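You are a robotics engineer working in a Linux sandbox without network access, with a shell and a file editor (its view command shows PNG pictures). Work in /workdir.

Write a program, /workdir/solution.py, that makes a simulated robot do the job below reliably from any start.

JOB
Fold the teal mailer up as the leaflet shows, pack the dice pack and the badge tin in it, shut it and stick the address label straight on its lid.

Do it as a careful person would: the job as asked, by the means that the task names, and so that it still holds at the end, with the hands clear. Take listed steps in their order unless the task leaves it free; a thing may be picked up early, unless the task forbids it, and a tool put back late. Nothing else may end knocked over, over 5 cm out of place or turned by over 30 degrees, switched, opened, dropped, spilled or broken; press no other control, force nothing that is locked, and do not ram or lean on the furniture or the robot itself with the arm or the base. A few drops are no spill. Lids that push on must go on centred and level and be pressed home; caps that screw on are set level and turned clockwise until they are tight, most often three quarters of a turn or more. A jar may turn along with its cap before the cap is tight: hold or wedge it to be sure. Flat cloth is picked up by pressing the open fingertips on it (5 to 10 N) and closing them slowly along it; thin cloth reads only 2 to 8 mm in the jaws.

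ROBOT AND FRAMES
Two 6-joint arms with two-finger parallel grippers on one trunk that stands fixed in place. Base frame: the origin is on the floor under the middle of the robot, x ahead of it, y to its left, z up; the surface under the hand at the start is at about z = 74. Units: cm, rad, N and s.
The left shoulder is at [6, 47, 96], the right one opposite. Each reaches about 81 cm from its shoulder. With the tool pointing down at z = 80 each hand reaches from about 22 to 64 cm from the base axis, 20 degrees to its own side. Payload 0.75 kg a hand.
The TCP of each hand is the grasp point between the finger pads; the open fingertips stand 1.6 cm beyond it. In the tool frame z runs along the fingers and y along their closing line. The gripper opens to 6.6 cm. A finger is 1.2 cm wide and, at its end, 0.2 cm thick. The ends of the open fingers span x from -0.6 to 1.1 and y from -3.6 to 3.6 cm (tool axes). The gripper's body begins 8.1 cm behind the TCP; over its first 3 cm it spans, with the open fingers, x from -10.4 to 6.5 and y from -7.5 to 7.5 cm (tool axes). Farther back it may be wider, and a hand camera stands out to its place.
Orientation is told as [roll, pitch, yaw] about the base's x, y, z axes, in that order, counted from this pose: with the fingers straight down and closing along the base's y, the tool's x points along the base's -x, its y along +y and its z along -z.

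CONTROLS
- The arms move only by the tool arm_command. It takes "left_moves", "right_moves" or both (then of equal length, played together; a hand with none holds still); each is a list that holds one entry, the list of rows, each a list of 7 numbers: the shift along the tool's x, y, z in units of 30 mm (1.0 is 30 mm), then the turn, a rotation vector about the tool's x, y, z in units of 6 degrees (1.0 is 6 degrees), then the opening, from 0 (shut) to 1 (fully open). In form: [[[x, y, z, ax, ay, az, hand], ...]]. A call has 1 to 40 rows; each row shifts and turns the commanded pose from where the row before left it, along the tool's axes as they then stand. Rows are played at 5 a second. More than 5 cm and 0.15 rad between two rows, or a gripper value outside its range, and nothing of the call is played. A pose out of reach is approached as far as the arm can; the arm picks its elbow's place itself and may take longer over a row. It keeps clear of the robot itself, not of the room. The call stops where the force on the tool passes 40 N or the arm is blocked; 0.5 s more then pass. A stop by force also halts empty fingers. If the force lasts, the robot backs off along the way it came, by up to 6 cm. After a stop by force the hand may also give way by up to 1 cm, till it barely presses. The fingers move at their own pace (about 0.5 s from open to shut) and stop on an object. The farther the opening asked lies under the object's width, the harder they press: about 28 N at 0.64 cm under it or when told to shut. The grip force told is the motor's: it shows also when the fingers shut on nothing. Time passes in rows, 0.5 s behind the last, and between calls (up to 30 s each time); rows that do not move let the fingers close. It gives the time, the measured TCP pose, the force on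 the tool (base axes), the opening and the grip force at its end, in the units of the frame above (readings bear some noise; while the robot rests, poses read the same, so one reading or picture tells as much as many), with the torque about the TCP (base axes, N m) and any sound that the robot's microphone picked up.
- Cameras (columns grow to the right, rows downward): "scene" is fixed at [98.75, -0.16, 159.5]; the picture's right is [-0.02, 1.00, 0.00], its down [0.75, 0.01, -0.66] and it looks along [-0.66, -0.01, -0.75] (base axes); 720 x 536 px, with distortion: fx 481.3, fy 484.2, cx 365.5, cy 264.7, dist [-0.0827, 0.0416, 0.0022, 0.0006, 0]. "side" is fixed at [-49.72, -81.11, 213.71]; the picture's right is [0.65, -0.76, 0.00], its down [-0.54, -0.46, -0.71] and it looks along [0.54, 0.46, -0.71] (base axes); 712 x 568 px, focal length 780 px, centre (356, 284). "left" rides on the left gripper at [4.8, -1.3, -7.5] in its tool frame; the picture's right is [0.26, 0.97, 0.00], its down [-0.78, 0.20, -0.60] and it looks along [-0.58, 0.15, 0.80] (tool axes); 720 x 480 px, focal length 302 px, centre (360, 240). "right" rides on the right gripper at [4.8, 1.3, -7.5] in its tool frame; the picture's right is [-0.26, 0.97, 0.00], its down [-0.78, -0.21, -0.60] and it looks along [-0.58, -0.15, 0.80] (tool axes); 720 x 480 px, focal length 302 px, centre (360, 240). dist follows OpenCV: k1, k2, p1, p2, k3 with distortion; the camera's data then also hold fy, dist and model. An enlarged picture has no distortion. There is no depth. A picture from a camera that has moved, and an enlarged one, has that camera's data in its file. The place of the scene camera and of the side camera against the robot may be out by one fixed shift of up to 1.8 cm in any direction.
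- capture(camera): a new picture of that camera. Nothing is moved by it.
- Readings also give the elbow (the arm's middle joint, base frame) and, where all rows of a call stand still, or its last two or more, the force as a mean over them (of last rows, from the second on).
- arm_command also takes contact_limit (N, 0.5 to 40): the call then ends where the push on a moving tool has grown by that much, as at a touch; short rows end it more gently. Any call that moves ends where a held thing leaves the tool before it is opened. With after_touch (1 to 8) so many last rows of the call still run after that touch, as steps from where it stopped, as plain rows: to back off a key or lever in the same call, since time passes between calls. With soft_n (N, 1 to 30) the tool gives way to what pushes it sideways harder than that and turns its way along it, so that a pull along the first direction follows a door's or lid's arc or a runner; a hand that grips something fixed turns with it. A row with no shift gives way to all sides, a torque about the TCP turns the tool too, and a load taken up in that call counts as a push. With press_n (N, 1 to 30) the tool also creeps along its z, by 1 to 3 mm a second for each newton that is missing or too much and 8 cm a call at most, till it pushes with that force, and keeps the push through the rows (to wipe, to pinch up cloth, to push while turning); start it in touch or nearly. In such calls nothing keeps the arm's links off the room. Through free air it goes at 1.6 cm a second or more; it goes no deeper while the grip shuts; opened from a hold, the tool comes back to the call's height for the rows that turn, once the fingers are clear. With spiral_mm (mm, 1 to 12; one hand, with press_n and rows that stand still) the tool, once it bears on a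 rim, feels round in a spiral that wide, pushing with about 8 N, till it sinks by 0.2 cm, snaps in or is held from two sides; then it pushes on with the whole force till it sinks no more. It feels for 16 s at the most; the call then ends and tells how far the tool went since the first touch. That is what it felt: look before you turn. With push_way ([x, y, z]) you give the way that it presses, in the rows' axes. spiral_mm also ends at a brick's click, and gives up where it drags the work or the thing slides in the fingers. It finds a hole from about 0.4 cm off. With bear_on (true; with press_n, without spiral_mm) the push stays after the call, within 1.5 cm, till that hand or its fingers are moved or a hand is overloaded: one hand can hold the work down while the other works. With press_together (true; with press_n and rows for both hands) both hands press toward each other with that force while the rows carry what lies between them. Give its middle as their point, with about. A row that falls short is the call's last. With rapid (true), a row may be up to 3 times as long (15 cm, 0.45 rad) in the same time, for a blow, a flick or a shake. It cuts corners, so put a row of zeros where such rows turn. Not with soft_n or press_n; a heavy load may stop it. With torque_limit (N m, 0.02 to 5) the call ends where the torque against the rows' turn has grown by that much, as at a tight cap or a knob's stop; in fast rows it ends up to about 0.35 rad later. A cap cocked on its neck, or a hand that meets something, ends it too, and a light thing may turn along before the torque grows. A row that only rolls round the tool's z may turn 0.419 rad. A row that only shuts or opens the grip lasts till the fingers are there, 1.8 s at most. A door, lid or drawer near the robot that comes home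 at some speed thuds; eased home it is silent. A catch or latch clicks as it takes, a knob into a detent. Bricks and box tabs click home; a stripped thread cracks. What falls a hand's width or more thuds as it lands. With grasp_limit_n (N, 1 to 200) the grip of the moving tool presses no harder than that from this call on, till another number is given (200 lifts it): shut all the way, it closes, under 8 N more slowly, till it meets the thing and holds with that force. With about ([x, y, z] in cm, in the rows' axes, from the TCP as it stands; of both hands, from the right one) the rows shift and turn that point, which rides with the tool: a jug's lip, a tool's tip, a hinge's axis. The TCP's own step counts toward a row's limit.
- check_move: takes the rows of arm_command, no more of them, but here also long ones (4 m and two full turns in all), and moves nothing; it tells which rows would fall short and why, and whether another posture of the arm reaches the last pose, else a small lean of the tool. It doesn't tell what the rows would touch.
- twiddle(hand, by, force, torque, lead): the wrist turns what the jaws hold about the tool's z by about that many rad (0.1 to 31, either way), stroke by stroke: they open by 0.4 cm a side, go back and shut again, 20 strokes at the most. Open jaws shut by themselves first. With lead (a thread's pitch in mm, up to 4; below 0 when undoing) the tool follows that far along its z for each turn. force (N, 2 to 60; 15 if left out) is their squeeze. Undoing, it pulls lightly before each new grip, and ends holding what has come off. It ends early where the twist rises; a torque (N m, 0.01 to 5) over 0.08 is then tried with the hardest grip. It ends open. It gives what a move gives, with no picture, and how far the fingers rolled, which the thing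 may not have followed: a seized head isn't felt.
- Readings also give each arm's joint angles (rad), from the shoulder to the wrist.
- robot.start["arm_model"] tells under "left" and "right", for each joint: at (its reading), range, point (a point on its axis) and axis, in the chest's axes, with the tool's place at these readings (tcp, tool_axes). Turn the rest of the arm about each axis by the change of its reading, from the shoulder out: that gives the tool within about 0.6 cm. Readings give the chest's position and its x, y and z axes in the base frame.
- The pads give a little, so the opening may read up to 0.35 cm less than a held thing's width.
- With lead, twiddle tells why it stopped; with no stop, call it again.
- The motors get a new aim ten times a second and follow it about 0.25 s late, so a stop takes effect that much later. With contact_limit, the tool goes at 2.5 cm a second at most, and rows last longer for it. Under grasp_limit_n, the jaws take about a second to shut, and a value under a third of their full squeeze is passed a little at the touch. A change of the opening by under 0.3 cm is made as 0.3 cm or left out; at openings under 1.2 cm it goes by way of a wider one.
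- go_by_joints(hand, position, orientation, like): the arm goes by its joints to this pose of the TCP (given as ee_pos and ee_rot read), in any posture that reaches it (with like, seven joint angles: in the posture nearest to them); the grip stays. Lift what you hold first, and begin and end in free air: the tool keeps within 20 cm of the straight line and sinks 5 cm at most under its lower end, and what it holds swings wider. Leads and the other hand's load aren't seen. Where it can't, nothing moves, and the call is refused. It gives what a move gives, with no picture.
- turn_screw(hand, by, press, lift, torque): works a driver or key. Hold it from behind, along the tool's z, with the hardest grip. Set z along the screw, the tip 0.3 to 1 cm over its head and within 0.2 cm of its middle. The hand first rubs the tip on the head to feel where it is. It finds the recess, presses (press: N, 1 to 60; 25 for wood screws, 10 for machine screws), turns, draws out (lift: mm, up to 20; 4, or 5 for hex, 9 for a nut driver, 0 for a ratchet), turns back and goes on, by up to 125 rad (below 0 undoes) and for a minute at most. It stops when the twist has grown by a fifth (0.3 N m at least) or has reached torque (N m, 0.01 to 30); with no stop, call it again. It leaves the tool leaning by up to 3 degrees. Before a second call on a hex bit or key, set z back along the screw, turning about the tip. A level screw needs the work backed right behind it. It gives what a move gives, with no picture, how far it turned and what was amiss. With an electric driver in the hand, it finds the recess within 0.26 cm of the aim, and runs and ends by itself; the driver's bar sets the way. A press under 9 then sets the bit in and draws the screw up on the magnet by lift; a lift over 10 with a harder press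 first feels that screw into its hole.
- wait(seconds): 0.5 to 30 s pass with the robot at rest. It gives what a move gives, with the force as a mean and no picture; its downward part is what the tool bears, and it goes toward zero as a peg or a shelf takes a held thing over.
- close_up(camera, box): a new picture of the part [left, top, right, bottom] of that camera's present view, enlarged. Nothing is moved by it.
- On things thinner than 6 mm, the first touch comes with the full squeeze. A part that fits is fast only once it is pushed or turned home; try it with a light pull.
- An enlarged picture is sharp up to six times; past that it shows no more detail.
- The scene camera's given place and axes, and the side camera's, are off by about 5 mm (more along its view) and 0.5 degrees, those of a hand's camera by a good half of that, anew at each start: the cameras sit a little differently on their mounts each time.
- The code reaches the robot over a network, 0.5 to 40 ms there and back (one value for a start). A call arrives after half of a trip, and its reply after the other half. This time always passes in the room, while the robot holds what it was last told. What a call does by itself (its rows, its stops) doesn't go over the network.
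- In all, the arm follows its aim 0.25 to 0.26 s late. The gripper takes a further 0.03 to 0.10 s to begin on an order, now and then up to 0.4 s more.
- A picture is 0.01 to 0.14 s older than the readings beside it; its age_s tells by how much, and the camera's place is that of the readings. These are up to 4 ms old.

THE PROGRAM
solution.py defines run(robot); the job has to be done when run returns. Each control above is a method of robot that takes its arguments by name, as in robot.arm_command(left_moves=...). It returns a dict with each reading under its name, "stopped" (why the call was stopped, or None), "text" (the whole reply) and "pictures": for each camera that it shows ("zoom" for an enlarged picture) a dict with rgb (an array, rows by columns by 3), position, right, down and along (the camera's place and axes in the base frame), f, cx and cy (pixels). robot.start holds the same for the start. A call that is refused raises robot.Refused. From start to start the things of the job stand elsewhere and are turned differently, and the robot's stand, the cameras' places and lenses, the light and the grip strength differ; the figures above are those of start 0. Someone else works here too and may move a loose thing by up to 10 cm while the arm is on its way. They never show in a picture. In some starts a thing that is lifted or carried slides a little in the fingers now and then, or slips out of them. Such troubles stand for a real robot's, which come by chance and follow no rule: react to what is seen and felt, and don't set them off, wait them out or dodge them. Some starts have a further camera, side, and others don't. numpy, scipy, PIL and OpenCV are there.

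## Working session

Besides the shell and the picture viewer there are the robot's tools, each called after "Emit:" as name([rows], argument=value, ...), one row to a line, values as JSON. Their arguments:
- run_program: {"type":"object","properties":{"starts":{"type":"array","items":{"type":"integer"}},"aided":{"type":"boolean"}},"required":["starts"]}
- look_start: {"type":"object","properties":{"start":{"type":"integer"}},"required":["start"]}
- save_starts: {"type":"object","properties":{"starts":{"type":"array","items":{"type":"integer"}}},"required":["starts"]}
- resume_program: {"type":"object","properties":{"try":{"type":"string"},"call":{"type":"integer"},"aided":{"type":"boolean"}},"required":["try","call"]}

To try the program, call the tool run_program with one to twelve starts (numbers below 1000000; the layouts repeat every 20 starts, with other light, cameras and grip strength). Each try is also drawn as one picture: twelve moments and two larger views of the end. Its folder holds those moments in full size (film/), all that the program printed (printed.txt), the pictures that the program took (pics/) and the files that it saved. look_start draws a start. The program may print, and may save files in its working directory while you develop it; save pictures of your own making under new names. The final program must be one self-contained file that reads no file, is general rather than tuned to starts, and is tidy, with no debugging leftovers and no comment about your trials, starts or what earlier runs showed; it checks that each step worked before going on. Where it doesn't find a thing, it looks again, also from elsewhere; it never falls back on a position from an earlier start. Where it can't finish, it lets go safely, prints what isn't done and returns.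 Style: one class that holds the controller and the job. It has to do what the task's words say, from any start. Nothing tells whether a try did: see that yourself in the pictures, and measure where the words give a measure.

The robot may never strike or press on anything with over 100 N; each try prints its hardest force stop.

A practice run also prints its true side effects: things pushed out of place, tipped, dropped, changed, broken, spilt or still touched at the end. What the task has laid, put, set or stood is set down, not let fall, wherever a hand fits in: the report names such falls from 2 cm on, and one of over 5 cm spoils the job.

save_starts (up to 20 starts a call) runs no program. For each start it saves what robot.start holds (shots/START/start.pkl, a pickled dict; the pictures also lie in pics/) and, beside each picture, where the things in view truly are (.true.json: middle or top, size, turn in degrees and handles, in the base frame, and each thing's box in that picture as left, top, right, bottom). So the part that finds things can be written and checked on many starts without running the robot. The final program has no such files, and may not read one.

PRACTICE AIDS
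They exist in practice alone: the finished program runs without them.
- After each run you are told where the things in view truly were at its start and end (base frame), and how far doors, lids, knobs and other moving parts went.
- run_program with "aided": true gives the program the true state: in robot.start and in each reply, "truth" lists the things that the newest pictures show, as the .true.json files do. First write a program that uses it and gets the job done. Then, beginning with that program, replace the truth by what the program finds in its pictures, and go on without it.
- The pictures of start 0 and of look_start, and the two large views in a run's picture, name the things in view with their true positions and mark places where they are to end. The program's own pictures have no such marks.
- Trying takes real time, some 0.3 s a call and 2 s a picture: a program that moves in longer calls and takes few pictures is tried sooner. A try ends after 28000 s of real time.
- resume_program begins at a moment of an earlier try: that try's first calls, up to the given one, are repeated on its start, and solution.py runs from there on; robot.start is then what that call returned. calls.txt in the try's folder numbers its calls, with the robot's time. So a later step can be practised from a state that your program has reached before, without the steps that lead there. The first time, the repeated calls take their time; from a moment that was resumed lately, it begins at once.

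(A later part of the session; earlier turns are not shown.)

```bash
cd /workdir && wc -l src/*.py && cat src/d_job.py
```

```text
  364 src/a_base.py
  225 src/b_motion.py
  270 src/c_vision.py
  768 src/d_job.py
 1627 total
    # Working the card

    def insist(self, step, done, scan=None, tries=4):
        """Repeats a step until it has worked, looking at the mailer after each go."""
        for _ in range(tries):
            if done():
                return
            try:
                step()
                self.survey(scan)
            except RuntimeError as trouble:
                print('Trying again:', trouble)
                self.withdraw()
                self.box = self.search_card([self.look(side) for side in HANDS])
                self.stand_by(*HANDS)
                self.survey(scan)
        if not done():
            raise RuntimeError('the card does not stay as it should')

    def lies_at(self, place, leeway):
        return np.linalg.norm((self.box - (*place, SQUARE)) * (.75, .75, 13)) < leeway

    def lay(self, place, step):
        """Brings the mailer square to a place, with more leeway after each go."""
        leeway = iter(np.linspace(1, 2.5, 6))
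        self.insist(step, lambda: self.lies_at(place, next(leeway)), tries=5)

    def way_to(self, place, pace):
        """Shifts and turns, in the mailer's frame, that take it square to a place."""
        shift, spin = self.in_box((*place, SQUARE))[0], SQUARE - self.box[2]
        count = int(max(2, np.linalg.norm(shift) / pace, abs(spin) / .06))
        return [(shift * u, turn(UP * spin * u)) for u in np.arange(1, count + 1) / count]

    def drag(self, place, x, y):
        """Slides the mailer under two fingertips; it ends away from the robot, which takes up the joints' play."""
        def slide(spot):
            path = [spot] + [shift + Q @ spot for shift, Q in way]
            ways = [unit(b - a + 1e-6) * [1, 1, 0] for a, b in zip(path, path[1:])]
            return [key(at, push=2 * ahead - 6.5 * UP) for at, ahead in zip(path[1:], ways)]

        way = self.way_to((place[0] - 3, place[1]), .8)
        way += [(way[-1][0] + way[-1][1] @ [0, run, 0], way[-1][1]) for run in (.75, 1.5, 2.25, 3)]
        self.swing({side: key((side * x, y, 8), self.squared() @ lean(side, 12, -7), 0) for side in HANDS})
        self.move({side: [key((side * x, y, 1.5)), key((side * x, y, .35), rows=2), key(push=-6.5 * UP)] for side in HANDS})
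        spots = {side: vec(*self.tip(side)[:2], .35) for side in HANDS}
        self.move({side: slide(spots[side]) for side in HANDS})
        self.box = vec(*place, SQUARE)
        for _ in range(4):
            lags = {side: (spots[side] - self.tip(side)) * [1, 1, 0] for side in HANDS}
            if max(map(np.linalg.norm, lags.values())) < .4:
                break
            self.move({side: [key(push=self.push[side] + 1.5 * lags[side], rows=2)] for side in HANDS})
        self.move({side: [key(push=-6.5 * UP, rows=2), key(push=0), key(spots[side] + UP * 1.2, rows=2),
                          key(spots[side] + [side * 2, -1, 8])] for side in HANDS})
        self.stand_by(*HANDS)

    def pin(self, x, y, R, force):
        """The right hand's fingertips hold flat card down on the table."""
        self.swing({RIGHT: key((x + 4, y - 2, 7.5), R, 0)})
        self.go(RIGHT, key((x, y, 3.3)), key((x, y, 1.3)), key((x, y, .32), rows=3), key(push=-force * UP))

    def unpin(self):
        at = self.goal(RIGHT)[0]
        self.go(RIGHT, key(push=-4 * UP, rows=2), key(push=0), key(at + UP, rows=2), key(at + UP * 3), key(at + [4, -2, 7]))

    def pry(self, side, hinge, y, length, top, force, rows):
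        """Pushes a fingertip against a flat flap's cut edge and carries the edge up by friction."""
        R, way = lean(side, 18), inward(side, 1, 0)
        edge = vec(side * (hinge + length), y, 0)
        self.swing({side: key(edge - way * 1.5 + UP * 7, R, .7, finger=lower(R))})
        near = edge + UP * .06
        for _ in range(4):
            self.go(side, key(near - way + UP * .7, push=0), key(near - way * .6, push=-2 * UP, rows=3),
                    key(near - way * .1, push=way * force - 2 * UP, rows=2))
            short = (edge - self.tip(side)) @ way
            if -.6 < short < .45 and self.tip(side)[2] < .17:
                break
            near = near + UP * (.09 if short > .45 else -.13)
        self.go(side, key(edge - way * .1, push=way * force - 8 * UP, rows=3))
        arc = [key(edge + way * length - (length + .1) * (way * np.cos(a) - UP * np.sin(a)),
                   push=force * (way * np.cos(a) - UP * np.sin(a))) for a in np.radians(np.linspace(0, top, rows + 1)[1:])]
        height = length * np.sin(np.radians(top))
        self.go(side, key(push=way * force - UP, rows=2), *arc, key(), key(edge - way * .5 + UP * height, push=0),
                key(edge - way * 1.5 + UP * 5), pace=5)

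    def scoop(self, edge, at, R):
        """The left hand slides a finger under a raised flap and pinches it."""
        way = unit(R[:, 2] * [1, 1, 0])
        under = vec(*edge, 0) + way * 1.5
        self.swing({LEFT: key(under - way * 3.5 + UP * 6, R, .4, finger=lower(R))})
        self.go(LEFT, key(under - way * 3.3 + UP), key(under - way * 3 + UP * .45, rows=2), key(under + UP * .45, rows=5),
                key(under + UP), key(at - UP * .2, rows=3), key(at, jaw=0, rows=5), key(rows=3, finger=0))
        if self.width(LEFT) > .08:
            return True
        self.leave(LEFT, key(jaw=.4), key(at - R[:, 2] * 6))
        return False

    def raise_back(self):
        """Takes the lid by its left wing and pulls the back wall up and over by it, sparing the lid's crease."""
        def wing(back, fold=None):
            fold = np.interp(back, [0, 60], [40, 8]) if fold is None else fold
            return flap_grip({'back': back, 'lid': max(-7, -back / 3), 'left wing': fold}, 'left wing', -11.4, 18, -18)

        first = self.folds['back'] * (self.folds['back'] > 28)
        if not first:
            self.pin(4, 16, lean(RIGHT, 35), 18)
            self.pry(LEFT, 8.22, 17.6, 4.92, top=42, force=5.5, rows=4)
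            pinched = self.scoop((-13.1, 18.5), *wing(0))
            self.unpin()
            if not pinched:
                return self.stand_by(RIGHT)
        self.pin(4, -3.6, tilt(RIGHT, 42, -10, -100), 16)
        if first:
            at, R = wing(first, 5)[0], wing(first)[1]
            self.swing({LEFT: key(at - R[:, 2] * 9 + [0, -8, 0], R, .8)})
            self.go(LEFT, key(at - R[:, 2] * 6), key(at, rows=4), key(*wing(first), jaw=0, rows=5), key(rows=2))
        self.go(LEFT, *[key(*wing(back)) for back in np.arange(75, first, -5)[::-1]], key(rows=5), key(*wing(62), rows=2))
        self.unpin()
        self.pin(17.8, 0, lean(RIGHT, 22), 16)
        self.go(LEFT, *[key(*wing(back)) for back in range(67, 133, 5)])
        self.wait(5)
        self.go(LEFT, *[key(*wing(*folds)) for folds in ((125, 4), (117, 0), (109, -12), (100, -22), (92, -22), (85, -5))])
        at, R = wing(85, -5)
        self.leave(LEFT, key(jaw=.5, rows=4), key(at - R[:, 2] * 6), key(at - R[:, 2] * 8 + [0, -8, 0]))
        self.unpin()
        self.stand_by(RIGHT)
        self.folds['back'] = 68

    def squash(self, end, x, r):
        """Presses a wall slowly far past upright, so that its crease sets square."""
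        way = on_wall(end, x, 151, r)[1]
        self.go(LEFT, key(on_wall(end, x, 151, r)[0], push=way * 7, rows=10))
        for force in np.minimum(7 + .7 * np.arange(1, 13), 13):
            _, y, z = self.tip(LEFT)
            angle = np.degrees(np.arctan2(z - CARD / 2, end * y - 5.4)) + 2
            if angle > 157:
                break
            self.go(LEFT, key(on_wall(end, x, max(151, angle + 3), r)[0], push=way * force, rows=5))
        self.wait(1)

    def set_back(self):
        """Reaches behind the raised lid and presses the back wall over; the hand's camera passes wide of the tuck flap."""
        def wall(angle, r=5, force=0, rows=1, hand=(28, -8)):
            at, way = on_wall(1, -4, angle, r)
            return key(at, lean(LEFT, *hand), push=way * force, rows=rows)

        def behind(angle):
            at = on_wall(1, -6, angle, 14)[0] + [0, 6, 0]
            return [key((-21, -2, 17), lean(LEFT, 40), 0), key(at + [-14, 0, 2], lean(LEFT, 50)), key(at, lean(LEFT, 50, -6))]

        over = [key((-5, 8, 13), lean(LEFT, 50, -22)), wall(105, 11, hand=(48, -26)), wall(118, 8, hand=(40, -22))]
        self.pin(17.8, 0, lean(RIGHT, 22), 16)
        self.go(LEFT, *behind(self.folds['back']), *over, wall(128, 6, 1.5), wall(135, 5, 2.5, 3), wall(142, 5, 4, 3))
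        self.squash(1, -4, 5)
        self.go(LEFT, wall(140), wall(128, 6), *over[::-1], *behind(80)[::-1])
        self.unpin()
        self.stand_by(*HANDS)
        self.folds.update({'back': 94, 'left back ear': -38, 'right back ear': -38})

    def raise_front(self):
        """Takes the front wall by its left ear and bends it until its edge stays off the table."""
        def ear(front):
            folds = {'front': front, 'left front ear': np.interp(front, [0, 50], [40, 30])}
            return flap_grip(folds, 'left front ear', -12.3, -8.6, 6)

        self.pin(4, -3.6, tilt(RIGHT, 48, 10, -105), 16)
        self.pry(LEFT, 9, -8, 4.9, top=45, force=3, rows=5)
        if self.scoop((-13.9, -8.7), *ear(0)):
            self.go(LEFT, *[key(*ear(front)) for front in (*range(5, 46, 5), 40, 30)])
            at, R = ear(30)
            self.leave(LEFT, key(jaw=.4, rows=4), key(at - R[:, 2] * 5))
        self.unpin()
        self.stand_by(RIGHT)

    def set_front(self):
        """Ploughs the front wall up from below and presses it over."""
        def wall(angle, r=5.2, force=0, rows=1):
            at, way = on_wall(-1, 5, angle, r)
            return key(at, push=way * force, rows=rows)

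        first = max(8, self.folds['front'] - 15)
        start = on_wall(-1, 5, 0, 7)[0]
        self.pin(12, -1.5, tilt(RIGHT, 42, -5, -100), 16)
        self.swing({LEFT: key((-8, -13, 10), tilt(LEFT, 15, 60, 30), 0)})
        self.go(LEFT, key(start + UP * 7, tilt(LEFT, 34, 58, 30)), key(start + UP * .55), wall(first, 5.3),
                *[wall(a, force=np.interp(a, [15, 45], [.5, 2.2])) for a in range(15, 136, 8) if a > first], wall(142, 5.2, 4, 4))
        self.squash(-1, 5, 5.2)
        self.go(LEFT, *[wall(angle) for angle in range(143, 70, -12)], wall(60, 7), key((-8, -10, 10)))
        self.unpin()
        self.stand_by(*HANDS)
        self.folds.update({'front': 92, 'left front ear': -31, 'right front ear': -31})

    def pinch(self, side, at, R, jaw, force):
        """Comes down over a standing panel's edge, pinches it and bears down on it."""
        self.go(side, key(at - R[:, 2] * 5.5, R, jaw, finger=0), key(at, rows=4), key(jaw=0, rows=4), key(rows=2),
                key(push=-force * UP, rows=3))
        if not .08 < self.width(side) < 1.3:
            raise RuntimeError(f'the {HANDS[side]} hand missed the card')

    def unpinch(self, side, *keys):
        at, R = self.goal(side)
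        self.leave(side, key(jaw=.5, rows=3), key(at - R[:, 2] * 6), *keys)

    def steady(self, side):
        """The other hand holds the mailer for work on one side: by the front wall, or by the finished left wall."""
        if side == LEFT and not self.holds(RIGHT):
            self.swing({RIGHT: key((9, -5.4, 12), lean(RIGHT, 18, 0, 90), .55)})
            self.pinch(RIGHT, vec(6, -5.4, 3.6), lean(RIGHT, 18, 0, 90), .55, 10)
        if side == RIGHT and not self.holds(LEFT):
            self.swing({LEFT: key((-9, -5, 12), lean(LEFT, 0, 30), .45)})
            self.pinch(LEFT, vec(-9, -1, 3.8), lean(LEFT, 0, 30), .45, 10)

    def carry(self, side, place):
        """The hand that holds the mailer for work on one side slides it square to a place."""
        self.steady(side)
        at, R = self.goal(-side)
        self.go(-side, key(push=-UP), *[key(shift + Q @ at, Q @ R) for shift, Q in self.way_to(place, 1.2)],
                key(push=-10 * UP, rows=2))
        self.box = vec(*place, SQUARE)

    def bring(self, side, place):
        self.insist(lambda: self.carry(side, place), lambda: np.linalg.norm(self.box[:2] - place) < 1.6)

    def put_back(self):
        self.carry(RIGHT, FOR_REST)
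        self.unpinch(LEFT)

    def fold_ear(self, side, end):
        """A fingertip takes one ear round, well past square; at the back the hand passes the lid's wing."""
        name = f"{HANDS[side]} {'front' if end < 0 else 'back'} ear"
        folds = {**self.folds, 'front': 90} if side == LEFT else self.folds
        hand = ([48] * 4, (8, 0, -5, -5), [15] * 4) if end < 0 else ((50, 52, 52, 52), (-10, 15, 17, 22), (0, -18, -15, 15))

        def ear(angle, off=.5, force=0):
            height = np.interp(angle, [90, 152], [1.9, 1.5])
            at, Q = on_panel({**folds, name: angle}, name, side * 12.2, end * (5.25 + height), -off)
            return key(at, tilt(side, *[np.interp(angle, [-10, 40, 80, 140], row) for row in hand]), push=Q[:, 2] * force)

        start = ear(min(self.folds[name], 0))
        before = start['at'] + [0, end * 2.4, 0]
        self.swing({side: key((side * 19, before[1] * .6, 8), start['R'], 0)})
        self.go(side, key(before + [side * 3.5, 0, 4.5]), key(before + [side, 0, .5]), key(before), start,
                *[ear(angle, force=np.interp(angle, [0, 25], [0, .8])) for angle in np.linspace(0, 156, 14)])
        self.wait(3)
        self.go(side, *[ear(angle) for angle in np.linspace(156, 75, 5)[1:]], key(ear(75, 6)['at'] + UP * 3))
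        self.folds[name] = 90

    def fold_ears(self, side):
        self.steady(side)
        for end, wall in ((-1, 'front'), (1, 'back')):
            if self.folds[f'{HANDS[side]} {wall} ear'] < 75:
                self.fold_ear(side, end)
        self.stand_by(side)

    def take_side(self, side, last):
        """Runs the open fingers along a side wall's faces and raises it to an angle."""
        angle = self.folds[HANDS[side] + ' outer wall']
        if angle < 25:
            R = lean(side, 50)
            self.swing({side: key(beside(side, 24.5, 7), R, .9, finger=lower(R))})
            keys = [key(beside(side, 23.5, 1.5)), key(beside(side, 21, 1), rows=3),
                    key(beside(side, 19.5, 1.3), push=inward(side, .3, .3), rows=2),
                    key(beside(side, 17.3, 2.2), jaw=.7, push=inward(side, .6, .8), rows=3)]
        else:
            R = lean(side, min(50, 88 - angle))
            self.swing({side: key(on_side(side, angle, 15), R, .9)})
            keys = [key(on_side(side, angle, 7), rows=5), key(on_side(side, angle, 6.3), jaw=.4, finger=lower(lean(side, 50)))]
        for to, by, back, jaw in ((33, 50, 0, .4), (55, 32, 0, .3), (72, 15, 15, .3), (89, -3, 25, .3)):
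            if angle < to <= last:
                push = inward(side, np.cos(np.radians(by)), np.sin(np.radians(by)))
                keys.append(key(on_side(side, to, 6.2), lean(side, by, back), jaw, 3, push))
        self.go(side, *keys)

    def pry_side(self, side, heel):
        """Prises a flat side wall up; the hand on the finished wall can heel the mailer to bring the edge off the table."""
< truncated lines 281-486 >
...side])
            x, _, z = (tcp + HAND_CORNERS @ R.T).T
            gap = np.maximum(x - PLATFORM[0], z - PLATFORM[1]).min()
            askew = np.linalg.norm(turn_vector(R.T @ box_frame(self.box)[1] @ wanted))
            least = min(least, (q - Q_LOW).min() - askew, (Q_HIGH - q).min() - askew, q[4] - .1, gap / 4)
        return least

    def grasp_for(self, name, place):
        """The left hand's axes for taking a thing: across its width if it can, with the fingers clear of its neighbour."""
        at, Q = self.in_box(place)
        others = [self.in_box(spot)[0] for other, spot in self.places.items() if other not in (name, LABEL)]
        choices = []
        for angle in range(0, 360, 90 if name == DICE else 20):
            about = (Q if name == DICE else np.eye(3)) @ rz(angle)
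            awkward = sum(max(0, 5 - np.linalg.norm(at + about[:, 0] * x - other)) for other in others for x in (-3.6, 3.6))
            awkward += .7 * (name == DICE and angle % 180 == 0)
            for aside, back in ((0, 14), (0, 24), (0, 4), (8, 14), (-8, 14)):
                R = about @ lean(LEFT, aside, back, 180)
                room = self.room(LEFT, [(at + shift, R) for shift in (UP * .75, UP * 5, UP * 5 - R[:, 2] * 7)])
                choices.append((room - awkward - .02 * abs(aside) - .01 * abs(back - 14) + .05 * about[0, 0], R))
        return at + UP * .75, max(choices, key=lambda choice: choice[0])[1]

    def pick(self, name):
        """Takes a thing off the table, after a last look from right above it."""
        place = self.seek(LEFT, name)
        for _ in range(4):
            at, R = self.grasp_for(name, place)
            self.swing({LEFT: key(at - R[:, 2] * 7 + UP * 4, R, 1)})
            self.go(LEFT, key(at - R[:, 2] * 7))
            met, seen = self.find_thing(self.look(LEFT), name, 0)
            if met > .6 and np.linalg.norm(seen[:2] - place[:2]) < 1.2 and (name == TIN or abs(np.sin(seen[2] - place[2])) < .15):
                break
            self.go(LEFT, key(at + UP * 11))
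            place = seen if met > .6 else self.seek(LEFT, name)
        else:
            raise RuntimeError(f'the {name} does not lie still')
        at = self.in_box(seen)[0] + UP * .75
        self.go(LEFT, key(at - R[:, 2] * 2.5), key(at, rows=4), key(rows=2), key(jaw=0, rows=4), key(rows=2))
        if self.width(LEFT) > 1.3:
            self.go(LEFT, key(at + UP * 4.5, rows=3))
        if self.width(LEFT) < 1.3:
            raise RuntimeError(f'the {name} was missed')

    def put(self, at, back_off):
        """Sets the held thing down and lets go."""
        self.go(LEFT, key(at + UP * 2), key(at, rows=4), key(rows=2))
        held = self.width(LEFT)
        self.go(LEFT, key(jaw=min(1, (held + 1.1) / SPAN), rows=3), key(rows=3), key(at + back_off))
        if held < 1.3:
            raise RuntimeError('it slipped out of the fingers')

    def clutter(self, spot):
        """How far the colours around a spot differ, which is little where the table is bare."""
        view = self.look_over(LEFT, spot, 18)
        pixels = project(vec(*spot, TABLE) + DISC, view['eye'], view['axes'])[0]
        colours = cv2.GaussianBlur(view['image'], (0, 0), 1.5) + 10
        return np.ptp(np.percentile(sample(colours[..., 2] / colours.sum(2), pixels), (1, 99)))

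    def make_room(self):
        """Moves a thing aside that lies where the left side wall is to be worked."""
        def in_the_way(name):
            return 27 < self.places[name][0] < 61 and self.places[name][1] < 31

        def move_aside(name):
            spot = min(SPARE_SPOTS, key=lambda spot: max(self.clutter(spot), .03))
            self.pick(name)
            at = self.in_box((*spot, 0))[0] + UP * .8
            turns = [rz(angle) @ self.goal(LEFT)[1] for angle in sorted(range(-180, 180, 30), key=abs)]
            R = max(turns, key=lambda R: min(.3, self.room(LEFT, [(at, R), (at + UP * 10, R)])))
            self.swing({LEFT: key(at + UP * 4.5, R)})
            self.put(at, UP * 10)
            self.places[name] = vec(*spot, 0)
            self.seek(LEFT, name)
            self.stand_by(LEFT)

        for name in (DICE, TIN):
            self.seek(LEFT, name)
        self.stand_by(LEFT)
        for name in (DICE, TIN):
            self.insist(lambda: move_aside(name), lambda: not in_the_way(name))

    def is_packed(self, name):
        return name in self.places and (np.abs(self.in_box(self.places[name])[0][:2]) < (7, 4.2)).all()

    def look_inside(self, name):
        self.go(LEFT, key((0, -2, 11), jaw=1))
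        met, place = self.find_thing(self.look(LEFT), name, CARD)
        if met > .4 and abs(self.in_box(place)[0][0]) < 7:
            self.places[name] = place
        self.go(LEFT, key((-18, -6, 14)))
        self.stand_by(LEFT)

    def pack(self, name, x):
        """Carries a thing low to the mailer and sets it down inside; one that got lost may have landed there too."""
        R = lean(LEFT, 0, 14, 180)
        try:
            self.pick(name)
            self.swing({LEFT: key((-26, -1, 5.3), R)})
            self.go(LEFT, key((-15, -2, 5.3)), key((-13, -2, 8.5)), key((x, -1.5, 8.5)), key((x, -.5, 6)))
            self.put(vec(x, -.5, 1.1), vec(0, -1.5, 8))
        except RuntimeError as trouble:
            print('Trying again:', trouble)
            self.withdraw()
            self.swing({LEFT: key((-18, -6, 14), R, 1)})
        self.look_inside(name)

    def peel_label(self):
        """The right hand pinches the label's free corner and lifts it off the feeder; returns its bearing on the label."""
        place = self.seek(RIGHT, LABEL)
        middle, Q = self.in_box((*place[:2], SQUARE + (place[2] - SQUARE + np.pi / 2) % np.pi - np.pi / 2))
        corner = middle + Q @ LABEL_CORNER + UP * FEEDER_TOP

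        def ease(choice):
            bearing, by = choice
            R, landing = Q @ rz(-bearing) @ lean(RIGHT, by), rz(-bearing) @ lean(RIGHT, 79)
            poses = [(corner + shift, R) for shift in (0, R[:, 2] * (-3, -3, 0), UP * 8, UP * 8 - R[:, 2] * 5)]
            poses += [(LABEL_SPOT + LABEL_CORNER + shift, landing) for shift in (UP, UP * 6, vec(12, -2, 10))]
            return min(self.room(RIGHT, poses), .3) - .004 * abs(bearing - 18) - .015 * (72 - by)

        bearing, by = max(((bearing, by) for bearing in range(-6, 28, 3) for by in (72, 66, 60)), key=ease)
        R = Q @ rz(-bearing) @ lean(RIGHT, by)
        way = unit(R[:, 2] * [1, 1, 0])
        self.swing({RIGHT: key(corner - way * 5 + UP * 10, R, .4)})
        self.go(RIGHT, key(corner - way * 3), key(corner, rows=5), key(rows=3), key(jaw=0, rows=4), key(rows=4))
        self.go(RIGHT, *[key(corner + Q @ vec(0, y, z), rows=6) for y, z in ((0, 1), (0, 2.5), (.5, 5), (0, 8))])
        return bearing

    def lay_label(self):
        """Lines the label up over the lid and lands it far corner first; the left hand holds it while the right slips out."""
        def landing(height, by):
            slack = 9.2 - np.sqrt(9.2 ** 2 - min(height, 3.3) ** 2)
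            return key(corner + unit([-6.9, 6.1, 0]) * slack + UP * height, about @ lean(RIGHT, by), rows=6)

        bearing = self.peel_label()
        corner, about = LABEL_SPOT + LABEL_CORNER, rz(-bearing)
        self.swing({RIGHT: key(corner + [12, -2, 10], about @ lean(RIGHT, 76))})
        self.go(RIGHT, key(corner + UP * 6, about @ lean(RIGHT, 80)), key(rows=5))
        middle, Q = self.see_label(HELD_LABEL, 6)
        spin = rz(-min(np.degrees(np.arctan2(Q[1, 0], Q[0, 0])), WIDEST_BEARING - bearing))
        corner, about = LABEL_SPOT + spin @ (corner - middle), spin @ about
        self.go(RIGHT, *[landing(height, 80) for height in (6, 3.5, 2.5, 1.6)], landing(1, 78))
        spot = LABEL_SPOT + [-1.7, .5, 0]
        self.swing({LEFT: key(spot + [-3, 0, 7], lean(LEFT, 20, 0, -90), .55)})
        self.go(LEFT, key(spot + UP * 3), key(spot + UP, rows=2), key(spot, push=-7 * UP, rows=5), key(rows=3))
        self.go(RIGHT, key(jaw=.15, rows=3, finger=lower(about @ lean(RIGHT, 78))), key(rows=3))
        self.go(RIGHT, key(self.goal(RIGHT)[0] + about @ [3, 0, 0], rows=6), key(corner + [10, -3, 6]))
        self.labelled = True
        self.stand_by(RIGHT)
        self.leave(LEFT, key(spot + [-1, 0, 5]))

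    def see_label(self, name, height):
        """Middle and axes of the label at a height over the lid."""
        met, place = 0, None
        for x, y in ((-1, -1), (-3, -4), (-3, 2)):
            if met < .65:
                self.swing({LEFT: key(LABEL_SPOT + [x, y, height + 10], lean(LEFT, 6, 3), 1)})
                met, place = max((met, place), self.find_thing(self.look(LEFT), name, LID_TOP + height), key=lambda found: found[0])
        if met < .45:
            raise RuntimeError('the label is not to be seen over the lid')
        middle, Q = self.in_box(place)
        return middle + UP * LID_TOP, Q * [np.sign(Q[0, 0]), np.sign(Q[0, 0]), 1]

    def rub_label(self):
        """Presses the label on all over."""
        middle, Q = self.see_label(LABEL, 0)
        dabs = []
        for spread in (1.4, 3.8, 6.2):
            for y in (0, 1.4, 2.8, -1.4, -2.8):
                at = middle + Q[:, 1] * y
                dabs += [key(at + UP * .8, Q @ lean(LEFT, 0, 8), spread / SPAN, 2), key(at, push=-4 * UP, rows=3),
                         key(at + UP * .8, push=0, rows=2)]
        self.go(LEFT, key(middle + UP * 3), *dabs)
        self.leave(LEFT, key(middle + UP * 6))

    # The job

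    def find_mailer(self):
        self.park()
        self.box = self.search_card([self.look(side) for side in HANDS])
        self.insist(lambda: self.calibrate(FIRST_LOOKS), lambda: self.sightings)

    def square_up(self):
        self.lay(FOR_LID, lambda: self.drag(FOR_LID, 11.5, 2.5))
        self.insist(lambda: self.calibrate(SECOND_LOOKS), lambda: len(self.sightings) > 1)

    def fold_back(self):
        def next_step():
            if self.folds['back'] < 54:
                return self.raise_back()
            return self.set_back() if self.lies_at(FOR_BACK, 1.8) else self.drag(FOR_BACK, 16, -2.5)

        self.insist(next_step, lambda: self.folds['back'] > 87,
                    {'back': (0, 110), 'lid': (-4, 28), 'left back ear': (-60, 10), 'right back ear': (-60, 10)}, tries=12)

    def fold_front(self):
        self.lay(FOR_FRONT, lambda: self.drag(FOR_FRONT, 16, -2.5))
        self.insist(self.raise_front, lambda: self.folds['front'] > 10, {'front': (0, 40), 'left front ear': (0, 40)}, tries=6)
        self.insist(self.set_front, lambda: self.folds['front'] > 85,
                    {'front': (0, 110), 'left front ear': (-60, 20), 'right front ear': (-60, 20)})

    def fold_ears_in(self, side):
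        ears = {f'{HANDS[side]} {wall} ear': (-70, 110) for wall in ('front', 'back')}
        self.bring(side, FOR_SIDE[side])
        self.insist(lambda: self.fold_ears(side), lambda: all(self.folds[ear] > 75 for ear in ears), ears)

    def fold_side(self, side):
        outer, top, inner = (f'{HANDS[side]} {name}' for name in ('outer wall', 'wall top', 'inner wall'))
        heels = cycle((3 * (side == RIGHT), 0))
        self.insist(lambda: self.pry_side(side, next(heels)), lambda: self.folds[outer] > 7, {outer: (0, 40)}, tries=6)
        self.insist(lambda: self.raise_side(side), lambda: self.folds[outer] > 35, {outer: (0, 80)})
        if side == RIGHT:
            self.bring(side, FOR_REST)
        self.insist(lambda: self.crease_side(side), lambda: self.folds[top] + self.folds[inner] > 25,
                    {top: (0, 70), outer: (30, 70)})

    def lock_side(self, side):
        outer, top, inner = (f'{HANDS[side]} {name}' for name in ('outer wall', 'wall top', 'inner wall'))
        self.clicked = False
        self.insist(lambda: self.roll_side(side), lambda: self.clicked and self.folds[outer] > 82,
                    {outer: (38, 94), top: (30, 94), inner: (2, 110)})
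        self.locked |= {name for name in NAMES if name.startswith(HANDS[side]) and 'wing' not in name}
        self.folds.update(dict.fromkeys(self.locked, 90))
        self.unpinch(-side)

    def pack_things(self):
        for name, x in ((TIN, 3.3), (DICE, -3.3)):
            self.insist(lambda: self.pack(name, x), lambda: self.is_packed(name), tries=6)

    def fold_wings(self):
        self.outlook = HIGH_OUTLOOK
        for side in HANDS:
            name = HANDS[side] + ' wing'
            self.insist(lambda: self.fold_wing(side), lambda: self.folds[name] > 87, {name: (0, 110), 'lid': (-10, 18)})

    def shut(self):
        def next_step():
            if self.folds['lid'] > 22:
                return self.press_lid() if self.folds['lid'] > 66 else self.reopen()
            if not self.lies_at(FOR_REST, 2.2):
                return self.put_back()
            return self.crease_tuck() if self.folds['tuck'] < 25 else self.shut_lid(next(levers))

        levers = cycle((4.3, 4.9, 3.6))
        self.insist(next_step, lambda: self.folds['lid'] > 76 and self.mismatch < .2, {'lid': (-10, 94), 'tuck': (-46, 90)}, tries=14)

    def stick_label(self):
        self.insist(self.lay_label, lambda: self.labelled, tries=3)
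        self.rub_label()
        self.survey()
        middle, Q = self.see_label(LABEL, 0)
        if np.linalg.norm(middle - LABEL_SPOT) > 1.5 or abs(Q[1, 0]) > .1:
            raise RuntimeError('the label sits askew')

    def stages(self):
        return [('finding the mailer', self.find_mailer),
                ('making room', self.make_room),
                ('laying the mailer square', self.square_up),
                ('folding the back wall', self.fold_back),
                ('folding the front wall', self.fold_front),
                ('folding the left ears', lambda: self.fold_ears_in(LEFT)),
                ('raising the left wall', lambda: self.fold_side(LEFT)),
                ('locking the left wall', lambda: self.lock_side(LEFT)),
                ('folding the right ears', lambda: self.fold_ears_in(RIGHT)),
                ('raising the right wall', lambda: self.fold_side(RIGHT)),
                ('locking the right wall', lambda: self.lock_side(RIGHT)),
                ('packing', self.pack_things),
                ('folding the wings', self.fold_wings),
                ('shutting the lid', self.shut),
                ('sticking the label on', self.stick_label)]

    def run(self):
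        stages = self.stages()
        for i, (_, stage) in enumerate(stages):
            try:
                stage()
            except RuntimeError as trouble:
                print(f"Not done: {', '.join(name for name, _ in stages[i:])} ({trouble}).")
                break
        else:
            print('The mailer is folded, packed, shut and labelled.')
        try:
            self.withdraw()
        except RuntimeError as trouble:
            print(f'The hands are not parked ({trouble}).')


def run(robot):
    MailerPacker(robot).run()
```

```bash
cd /workdir; dev/rd 125_start104 134 160 L | cut -c1-220
```

```text
135 swing 338 | L w6.59 F 6 -2 -2 @ -15.0 -7.1 16.0 e -0.1 -0.0 0.0
136 pin 341 | L w6.59 F 4 -2 -2 @ -15.0 -7.1 16.1 e -0.1 0.0 0.1
137 swing 347 | L w0.00 F -6 10 1 @ -8.0 -12.9 10.0 e 0.0 0.1 0.0
138 set_front 353 | L w0.00 F -14 13 12 @ 5.2 -1.5 3.7 e 0.2 -0.2 0.4
139 squash 356 | L w0.00 F -14 13 13 @ 5.2 -0.8 3.0 e 0.2 0.0 0.3
140 squash 357 | L w0.00 F -13 8 14 @ 5.2 -0.8 2.7 e 0.2 -0.0 0.2
141 squash 359 | L w0.00 F -12 8 13 @ 5.2 -0.6 2.5 e 0.2 0.0 0.2
142 squash 360 | L w0.00 F -12 6 14 @ 5.2 -0.4 2.3 e 0.2 0.2 0.2
143 wait 362 | L w0.00 F -10 3 9 @ 5.2 -0.4 2.1 e 0.2 0.2 0.0
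144 set_front 366 | L w0.00 F 6 -11 -6 @ -7.7 -9.8 9.9 e 0.3 0.2 -0.1
145 unpin 368 | L w0.00 F 6 -11 -5 @ -7.9 -9.8 10.0 e 0.1 0.2 -0.0
146 swing 376 | L w6.59 F 10 -6 -4 @ -14.8 -6.9 16.0 e 0.2 0.2 -0.0
149 swing 387 | L w6.59 F 6 -4 -3 @ -14.7 -7.6 16.0 e 0.1 -0.0 0.0
150 pin 390 | L w6.59 F 5 -4 -4 @ -14.7 -7.6 16.1 e 0.1 -0.0 0.1
151 swing 396 | L w0.00 F -6 10 2 @ -8.1 -12.8 10.1 e -0.1 0.2 0.1
152 set_front 401 | L w0.00 F -10 14 6 @ 4.6 -0.5 3.3 e -0.4 0.8 -0.1
153 squash 404 | L w0.00 F -11 11 12 @ 4.7 -0.1 2.8 e -0.3 0.7 0.1
154 squash 405 | L w0.00 F -13 10 14 @ 4.6 0.2 2.2 e -0.4 0.8 0.1
155 wait 407 | L w0.00 F -10 8 12 @ 4.6 0.2 2.2 e -0.4 0.8 0.1
156 set_front 410 | L w0.00 F 6 -10 -4 @ -7.6 -9.7 10.0 e 0.4 0.3 -0.0
157 unpin 413 | L w0.00 F 6 -10 -5 @ -7.7 -9.7 10.0 e 0.3 0.3 -0.0
158 swing 420 | L w6.59 F 9 -7 -5 @ -14.8 -7.2 16.0 e 0.1 0.0 0.0
```

```bash
cd /workdir && for r in runs/125_* runs/117_* runs/112_*; do n=$(basename $r); echo -n "$n: "; dev/l $n 4 4 | grep set_front | sed -e 's/.*| //' | awk '{printf "%s %s | ", $1,$2}'; dev/l $n 3 3 | grep set_back | sed -e 's/.*| //' | awk '{printf "%s %s | ", $1,$2}'; echo; done
```

```text
125_start100: fw 92/92 | bw 95/96 | 
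125_start102: fw 92/93 | bw 95/96 | 
125_start103: fw 92/93 | bw 95/97 | 
125_start104: fw 81/82 | fw 84/83 | fw 81/82 | fw 81/82 | bw 96/97 | 
125_start105: fw 91/92 | bw 95/97 | 
125_start107: fw 91/93 | bw 95/96 | 
125_start108: fw 92/93 | bw 97/96 | 
125_start109: fw 84/84 | fw 81/82 | fw 82/82 | fw 80/81 | bw 93/95 | 
125_start110: fw 90/90 | bw 95/96 | 
125_start111: fw 91/92 | bw 95/96 | 
125_start114: fw 91/91 | bw 95/96 | 
125_start149: fw 92/93 | bw 96/97 | 
117_start103: fw 91/93 | bw 96/97 | 
117_start106: fw 92/93 | bw 96/97 | 
117_start121: fw 92/93 | bw 95/95 | 
117_start136: fw 91/92 | bw 93/94 | 
117_start137: fw 91/93 | bw 95/96 | 
117_start158: fw 91/92 | bw 95/95 | 
117_start159: fw 91/92 | bw 95/96 | 
117_start166: fw 90/91 | bw 95/97 | 
117_start172: fw 85/83 | fw 90/91 | bw 94/95 | 
117_start173: fw 93/94 | bw 94/96 | 
117_start175: fw 91/92 | bw 96/96 | 
117_start83: fw 92/93 | bw 93/94 | 
112_start72: fw 91/92 | bw 94/96 | 
112_start73: fw 93/94 | bw 97/96 | 
112_start74: fw 91/92 | bw 95/96 | 
112_start75: fw 93/94 | bw 96/96 | 
112_start76: fw 92/93 | bw 96/96 | 
112_start77: fw 92/92 | bw 95/96 | 
112_start78: fw 92/93 | bw 94/96 | 
112_start79: fw 92/93 | bw 97/97 | 
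112_start80: fw 92/93 | bw 95/96 | 
112_start81: fw 91/92 | bw 94/95 | 
112_start82: fw 92/93 | bw 95/96 | 
112_start83: 
```

```bash
cd /workdir && for r in 125_start100 125_start102 125_start110 125_start109 117_start172; do echo "=== $r"; a=$(dev/l $r 4 4 | grep raise_front | tail -1 | cut -d' ' -f1); b=$(dev/l $r 4 4 | grep set_front | tail -1 | cut -d' ' -f1); dev/rd $r $a $b L | grep -E "squash|wait|set_front" | cut -c1-220; done; cat dev/rd
```

```text
=== 125_start100
130 set_front 347 | L w0.00 F -14 14 10 @ 5.0 -1.6 3.7 e -0.0 -0.3 0.3
131 squash 349 | L w0.00 F -10 5 12 @ 5.0 -1.0 3.0 e -0.0 -0.1 0.3
132 squash 351 | L w0.00 F -11 7 12 @ 5.0 -0.9 2.8 e -0.0 -0.1 0.2
133 squash 352 | L w0.00 F -14 12 13 @ 5.0 -0.8 2.7 e -0.0 -0.0 0.3
134 squash 354 | L w0.00 F -9 2 13 @ 4.9 -0.7 2.5 e -0.1 -0.1 0.3
135 squash 355 | L w0.00 F -10 3 12 @ 5.0 -0.6 2.4 e -0.0 -0.1 0.3
136 squash 357 | L w0.00 F -6 -4 10 @ 5.0 -0.5 2.3 e -0.0 0.0 0.3
137 wait 358 | L w0.00 F -5 -3 9 @ 4.9 -0.5 2.2 e -0.1 0.0 0.2
138 set_front 362 | L w0.00 F 6 -11 -5 @ -8.2 -10.1 10.1 e -0.2 -0.1 0.1
=== 125_start102
126 set_front 346 | L w0.00 F -12 12 12 @ 5.1 -1.6 3.6 e 0.1 -0.3 0.2
127 squash 349 | L w0.00 F -13 10 14 @ 5.0 -1.1 2.9 e 0.0 -0.2 0.2
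128 squash 351 | L w0.00 F -11 8 13 @ 5.1 -1.0 2.7 e 0.1 -0.3 0.2
129 squash 352 | L w0.00 F -10 2 14 @ 5.1 -1.0 2.6 e 0.1 -0.3 0.2
130 squash 354 | L w0.00 F -12 9 14 @ 5.1 -0.8 2.4 e 0.1 -0.2 0.1
131 squash 355 | L w0.00 F -11 8 12 @ 5.1 -0.7 2.1 e 0.1 -0.1 0.1
132 wait 357 | L w0.00 F -9 3 10 @ 5.0 -0.6 2.0 e 0.0 -0.0 -0.0
133 set_front 361 | L w0.00 F 4 -12 -5 @ -8.0 -10.0 10.1 e -0.0 -0.0 0.1
=== 125_start110
134 set_front 352 | L w0.00 F -11 11 11 @ 4.9 -1.3 3.6 e -0.1 0.0 0.3
135 squash 354 | L w0.00 F -14 13 14 @ 4.9 -0.8 2.9 e -0.1 0.1 0.2
136 squash 356 | L w0.00 F -15 12 17 @ 4.9 -0.6 2.7 e -0.1 0.1 0.3
137 squash 357 | L w0.00 F -14 9 15 @ 4.9 -0.4 2.4 e -0.1 0.2 0.2
138 wait 359 | L w0.00 F -8 4 11 @ 4.9 -0.3 2.2 e -0.1 0.3 0.0
139 set_front 362 | L w0.00 F 5 -11 -5 @ -8.2 -9.8 10.1 e -0.2 0.2 0.1
=== 125_start109
187 set_front 524 | L w0.00 F -12 13 12 @ 5.2 -1.3 3.7 e 0.2 -0.0 0.4
188 squash 526 | L w0.00 F -12 10 12 @ 5.2 -0.8 3.1 e 0.2 0.1 0.4
189 squash 528 | L w0.00 F -12 9 12 @ 5.1 -0.6 2.8 e 0.1 0.2 0.3
190 squash 529 | L w0.00 F -11 6 13 @ 5.2 -0.6 2.8 e 0.2 0.0 0.5
191 squash 531 | L w0.00 F -10 6 12 @ 5.2 -0.4 2.6 e 0.2 0.2 0.4
192 squash 532 | L w0.00 F -6 -4 11 @ 5.2 -0.3 2.3 e 0.2 0.3 0.3
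193 wait 534 | L w0.00 F -5 -5 10 @ 5.2 -0.3 2.1 e 0.2 0.2 0.1
194 set_front 538 | L w0.00 F 6 -12 -5 @ -7.7 -9.7 10.3 e 0.3 0.3 0.3
202 set_front 573 | L w0.00 F -9 11 7 @ 4.6 -0.2 3.6 e -0.4 1.1 0.2
203 squash 576 | L w0.00 F -7 5 11 @ 4.6 0.1 3.0 e -0.4 1.0 0.4
204 squash 577 | L w0.00 F -10 11 11 @ 4.6 0.3 2.6 e -0.4 0.9 0.4
205 wait 579 | L w0.00 F -8 7 9 @ 4.6 0.4 2.5 e -0.4 1.0 0.3
206 set_front 582 | L w0.00 F 6 -10 -4 @ -7.8 -9.7 10.2 e 0.2 0.3 0.2
214 set_front 617 | L w0.00 F -8 10 6 @ 4.6 -0.3 3.7 e -0.4 1.1 0.3
215 squash 619 | L w0.00 F -12 12 10 @ 4.5 0.2 3.0 e -0.5 1.0 0.3
216 squash 621 | L w0.00 F -9 8 13 @ 4.5 0.3 2.5 e -0.5 0.9 0.4
217 wait 622 | L w0.00 F -6 5 10 @ 4.5 0.4 2.3 e -0.5 1.0 0.2
218 set_front 626 | L w0.00 F 4 -10 -4 @ -7.9 -9.7 10.3 e 0.1 0.3 0.3
226 set_front 661 | L w0.00 F -9 12 6 @ 4.5 -0.2 3.5 e -0.5 1.1 0.1
227 squash 664 | L w0.00 F -6 4 11 @ 4.5 0.2 3.0 e -0.5 1.0 0.4
228 squash 666 | L w0.00 F -9 9 13 @ 4.5 0.5 2.5 e -0.5 1.1 0.4
229 wait 667 | L w0.00 F -5 3 9 @ 4.5 0.5 2.5 e -0.5 1.1 0.3
230 set_front 670 | L w0.00 F 5 -11 -5 @ -7.6 -9.8 10.5 e 0.4 0.2 0.5
=== 117_start172
149 set_front 407 | L w0.00 F -9 12 11 @ 5.0 -0.8 4.1 e -0.0 0.5 0.8
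150 squash 410 | L w0.00 F -9 6 12 @ 5.0 -0.3 3.4 e -0.0 0.5 0.7
151 squash 411 | L w0.00 F -4 -0 11 @ 5.0 -0.2 3.3 e 0.0 0.6 0.7
152 squash 413 | L w0.00 F -10 8 14 @ 4.9 -0.1 3.0 e -0.1 0.6 0.6
153 squash 414 | L w0.00 F -8 3 14 @ 5.0 -0.0 3.0 e -0.0 0.6 0.7
154 squash 416 | L w0.00 F -4 -3 13 @ 5.0 0.0 2.8 e -0.0 0.6 0.6
155 squash 418 | L w0.00 F -9 3 12 @ 4.9 0.2 2.6 e -0.1 0.7 0.6
156 wait 419 | L w0.00 F -7 1 10 @ 4.6 0.2 2.2 e -0.4 0.8 0.2
157 set_front 423 | L w0.00 F 4 -11 -5 @ -7.8 -10.0 10.2 e 0.2 0.0 0.2
165 set_front 458 | L w0.00 F -8 11 6 @ 4.3 -0.4 3.5 e -0.7 0.9 0.2
166 squash 461 | L w0.00 F -9 8 10 @ 4.3 -0.1 2.8 e -0.7 0.8 0.2
167 squash 462 | L w0.00 F -12 10 12 @ 4.4 0.2 2.3 e -0.6 0.7 0.2
168 wait 464 | L w0.00 F -10 8 10 @ 4.3 0.2 2.1 e -0.7 0.8 0.1
169 set_front 467 | L w0.00 F 5 -12 -4 @ -7.8 -9.9 10.2 e 0.2 0.1 0.2
#!/usr/bin/env python3
# rd run a b : readings
import pickle,numpy as np,sys,glob
d=sorted(glob.glob('/workdir/runs/*'))[-1] if sys.argv[1]=='.' else glob.glob(f'/workdir/runs/{sys.argv[1]}*')[0]
f=lambda v,p=1:' '.join('%.*f'%(p,x) for x in np.ravel(v))
for x in pickle.load(open(d+'/rec.pkl','rb'))['rec']:
    if int(sys.argv[2])<=x['n']<=int(sys.argv[3]) and x['name']!='capture':
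        print(x['n'],x['where'].split('<')[0][:11],round(x['t']),*[f"| {'LR'[i]} w{x['w'][i]:.2f} F {f(x['F'][i],0)} @ {f(x['tip'][i])} e {f(x['tip'][i]-x['goal'][i])}" for i in (0,1) if len(sys.argv)<5 or 'LR'[i] in sys.argv[4]])
```

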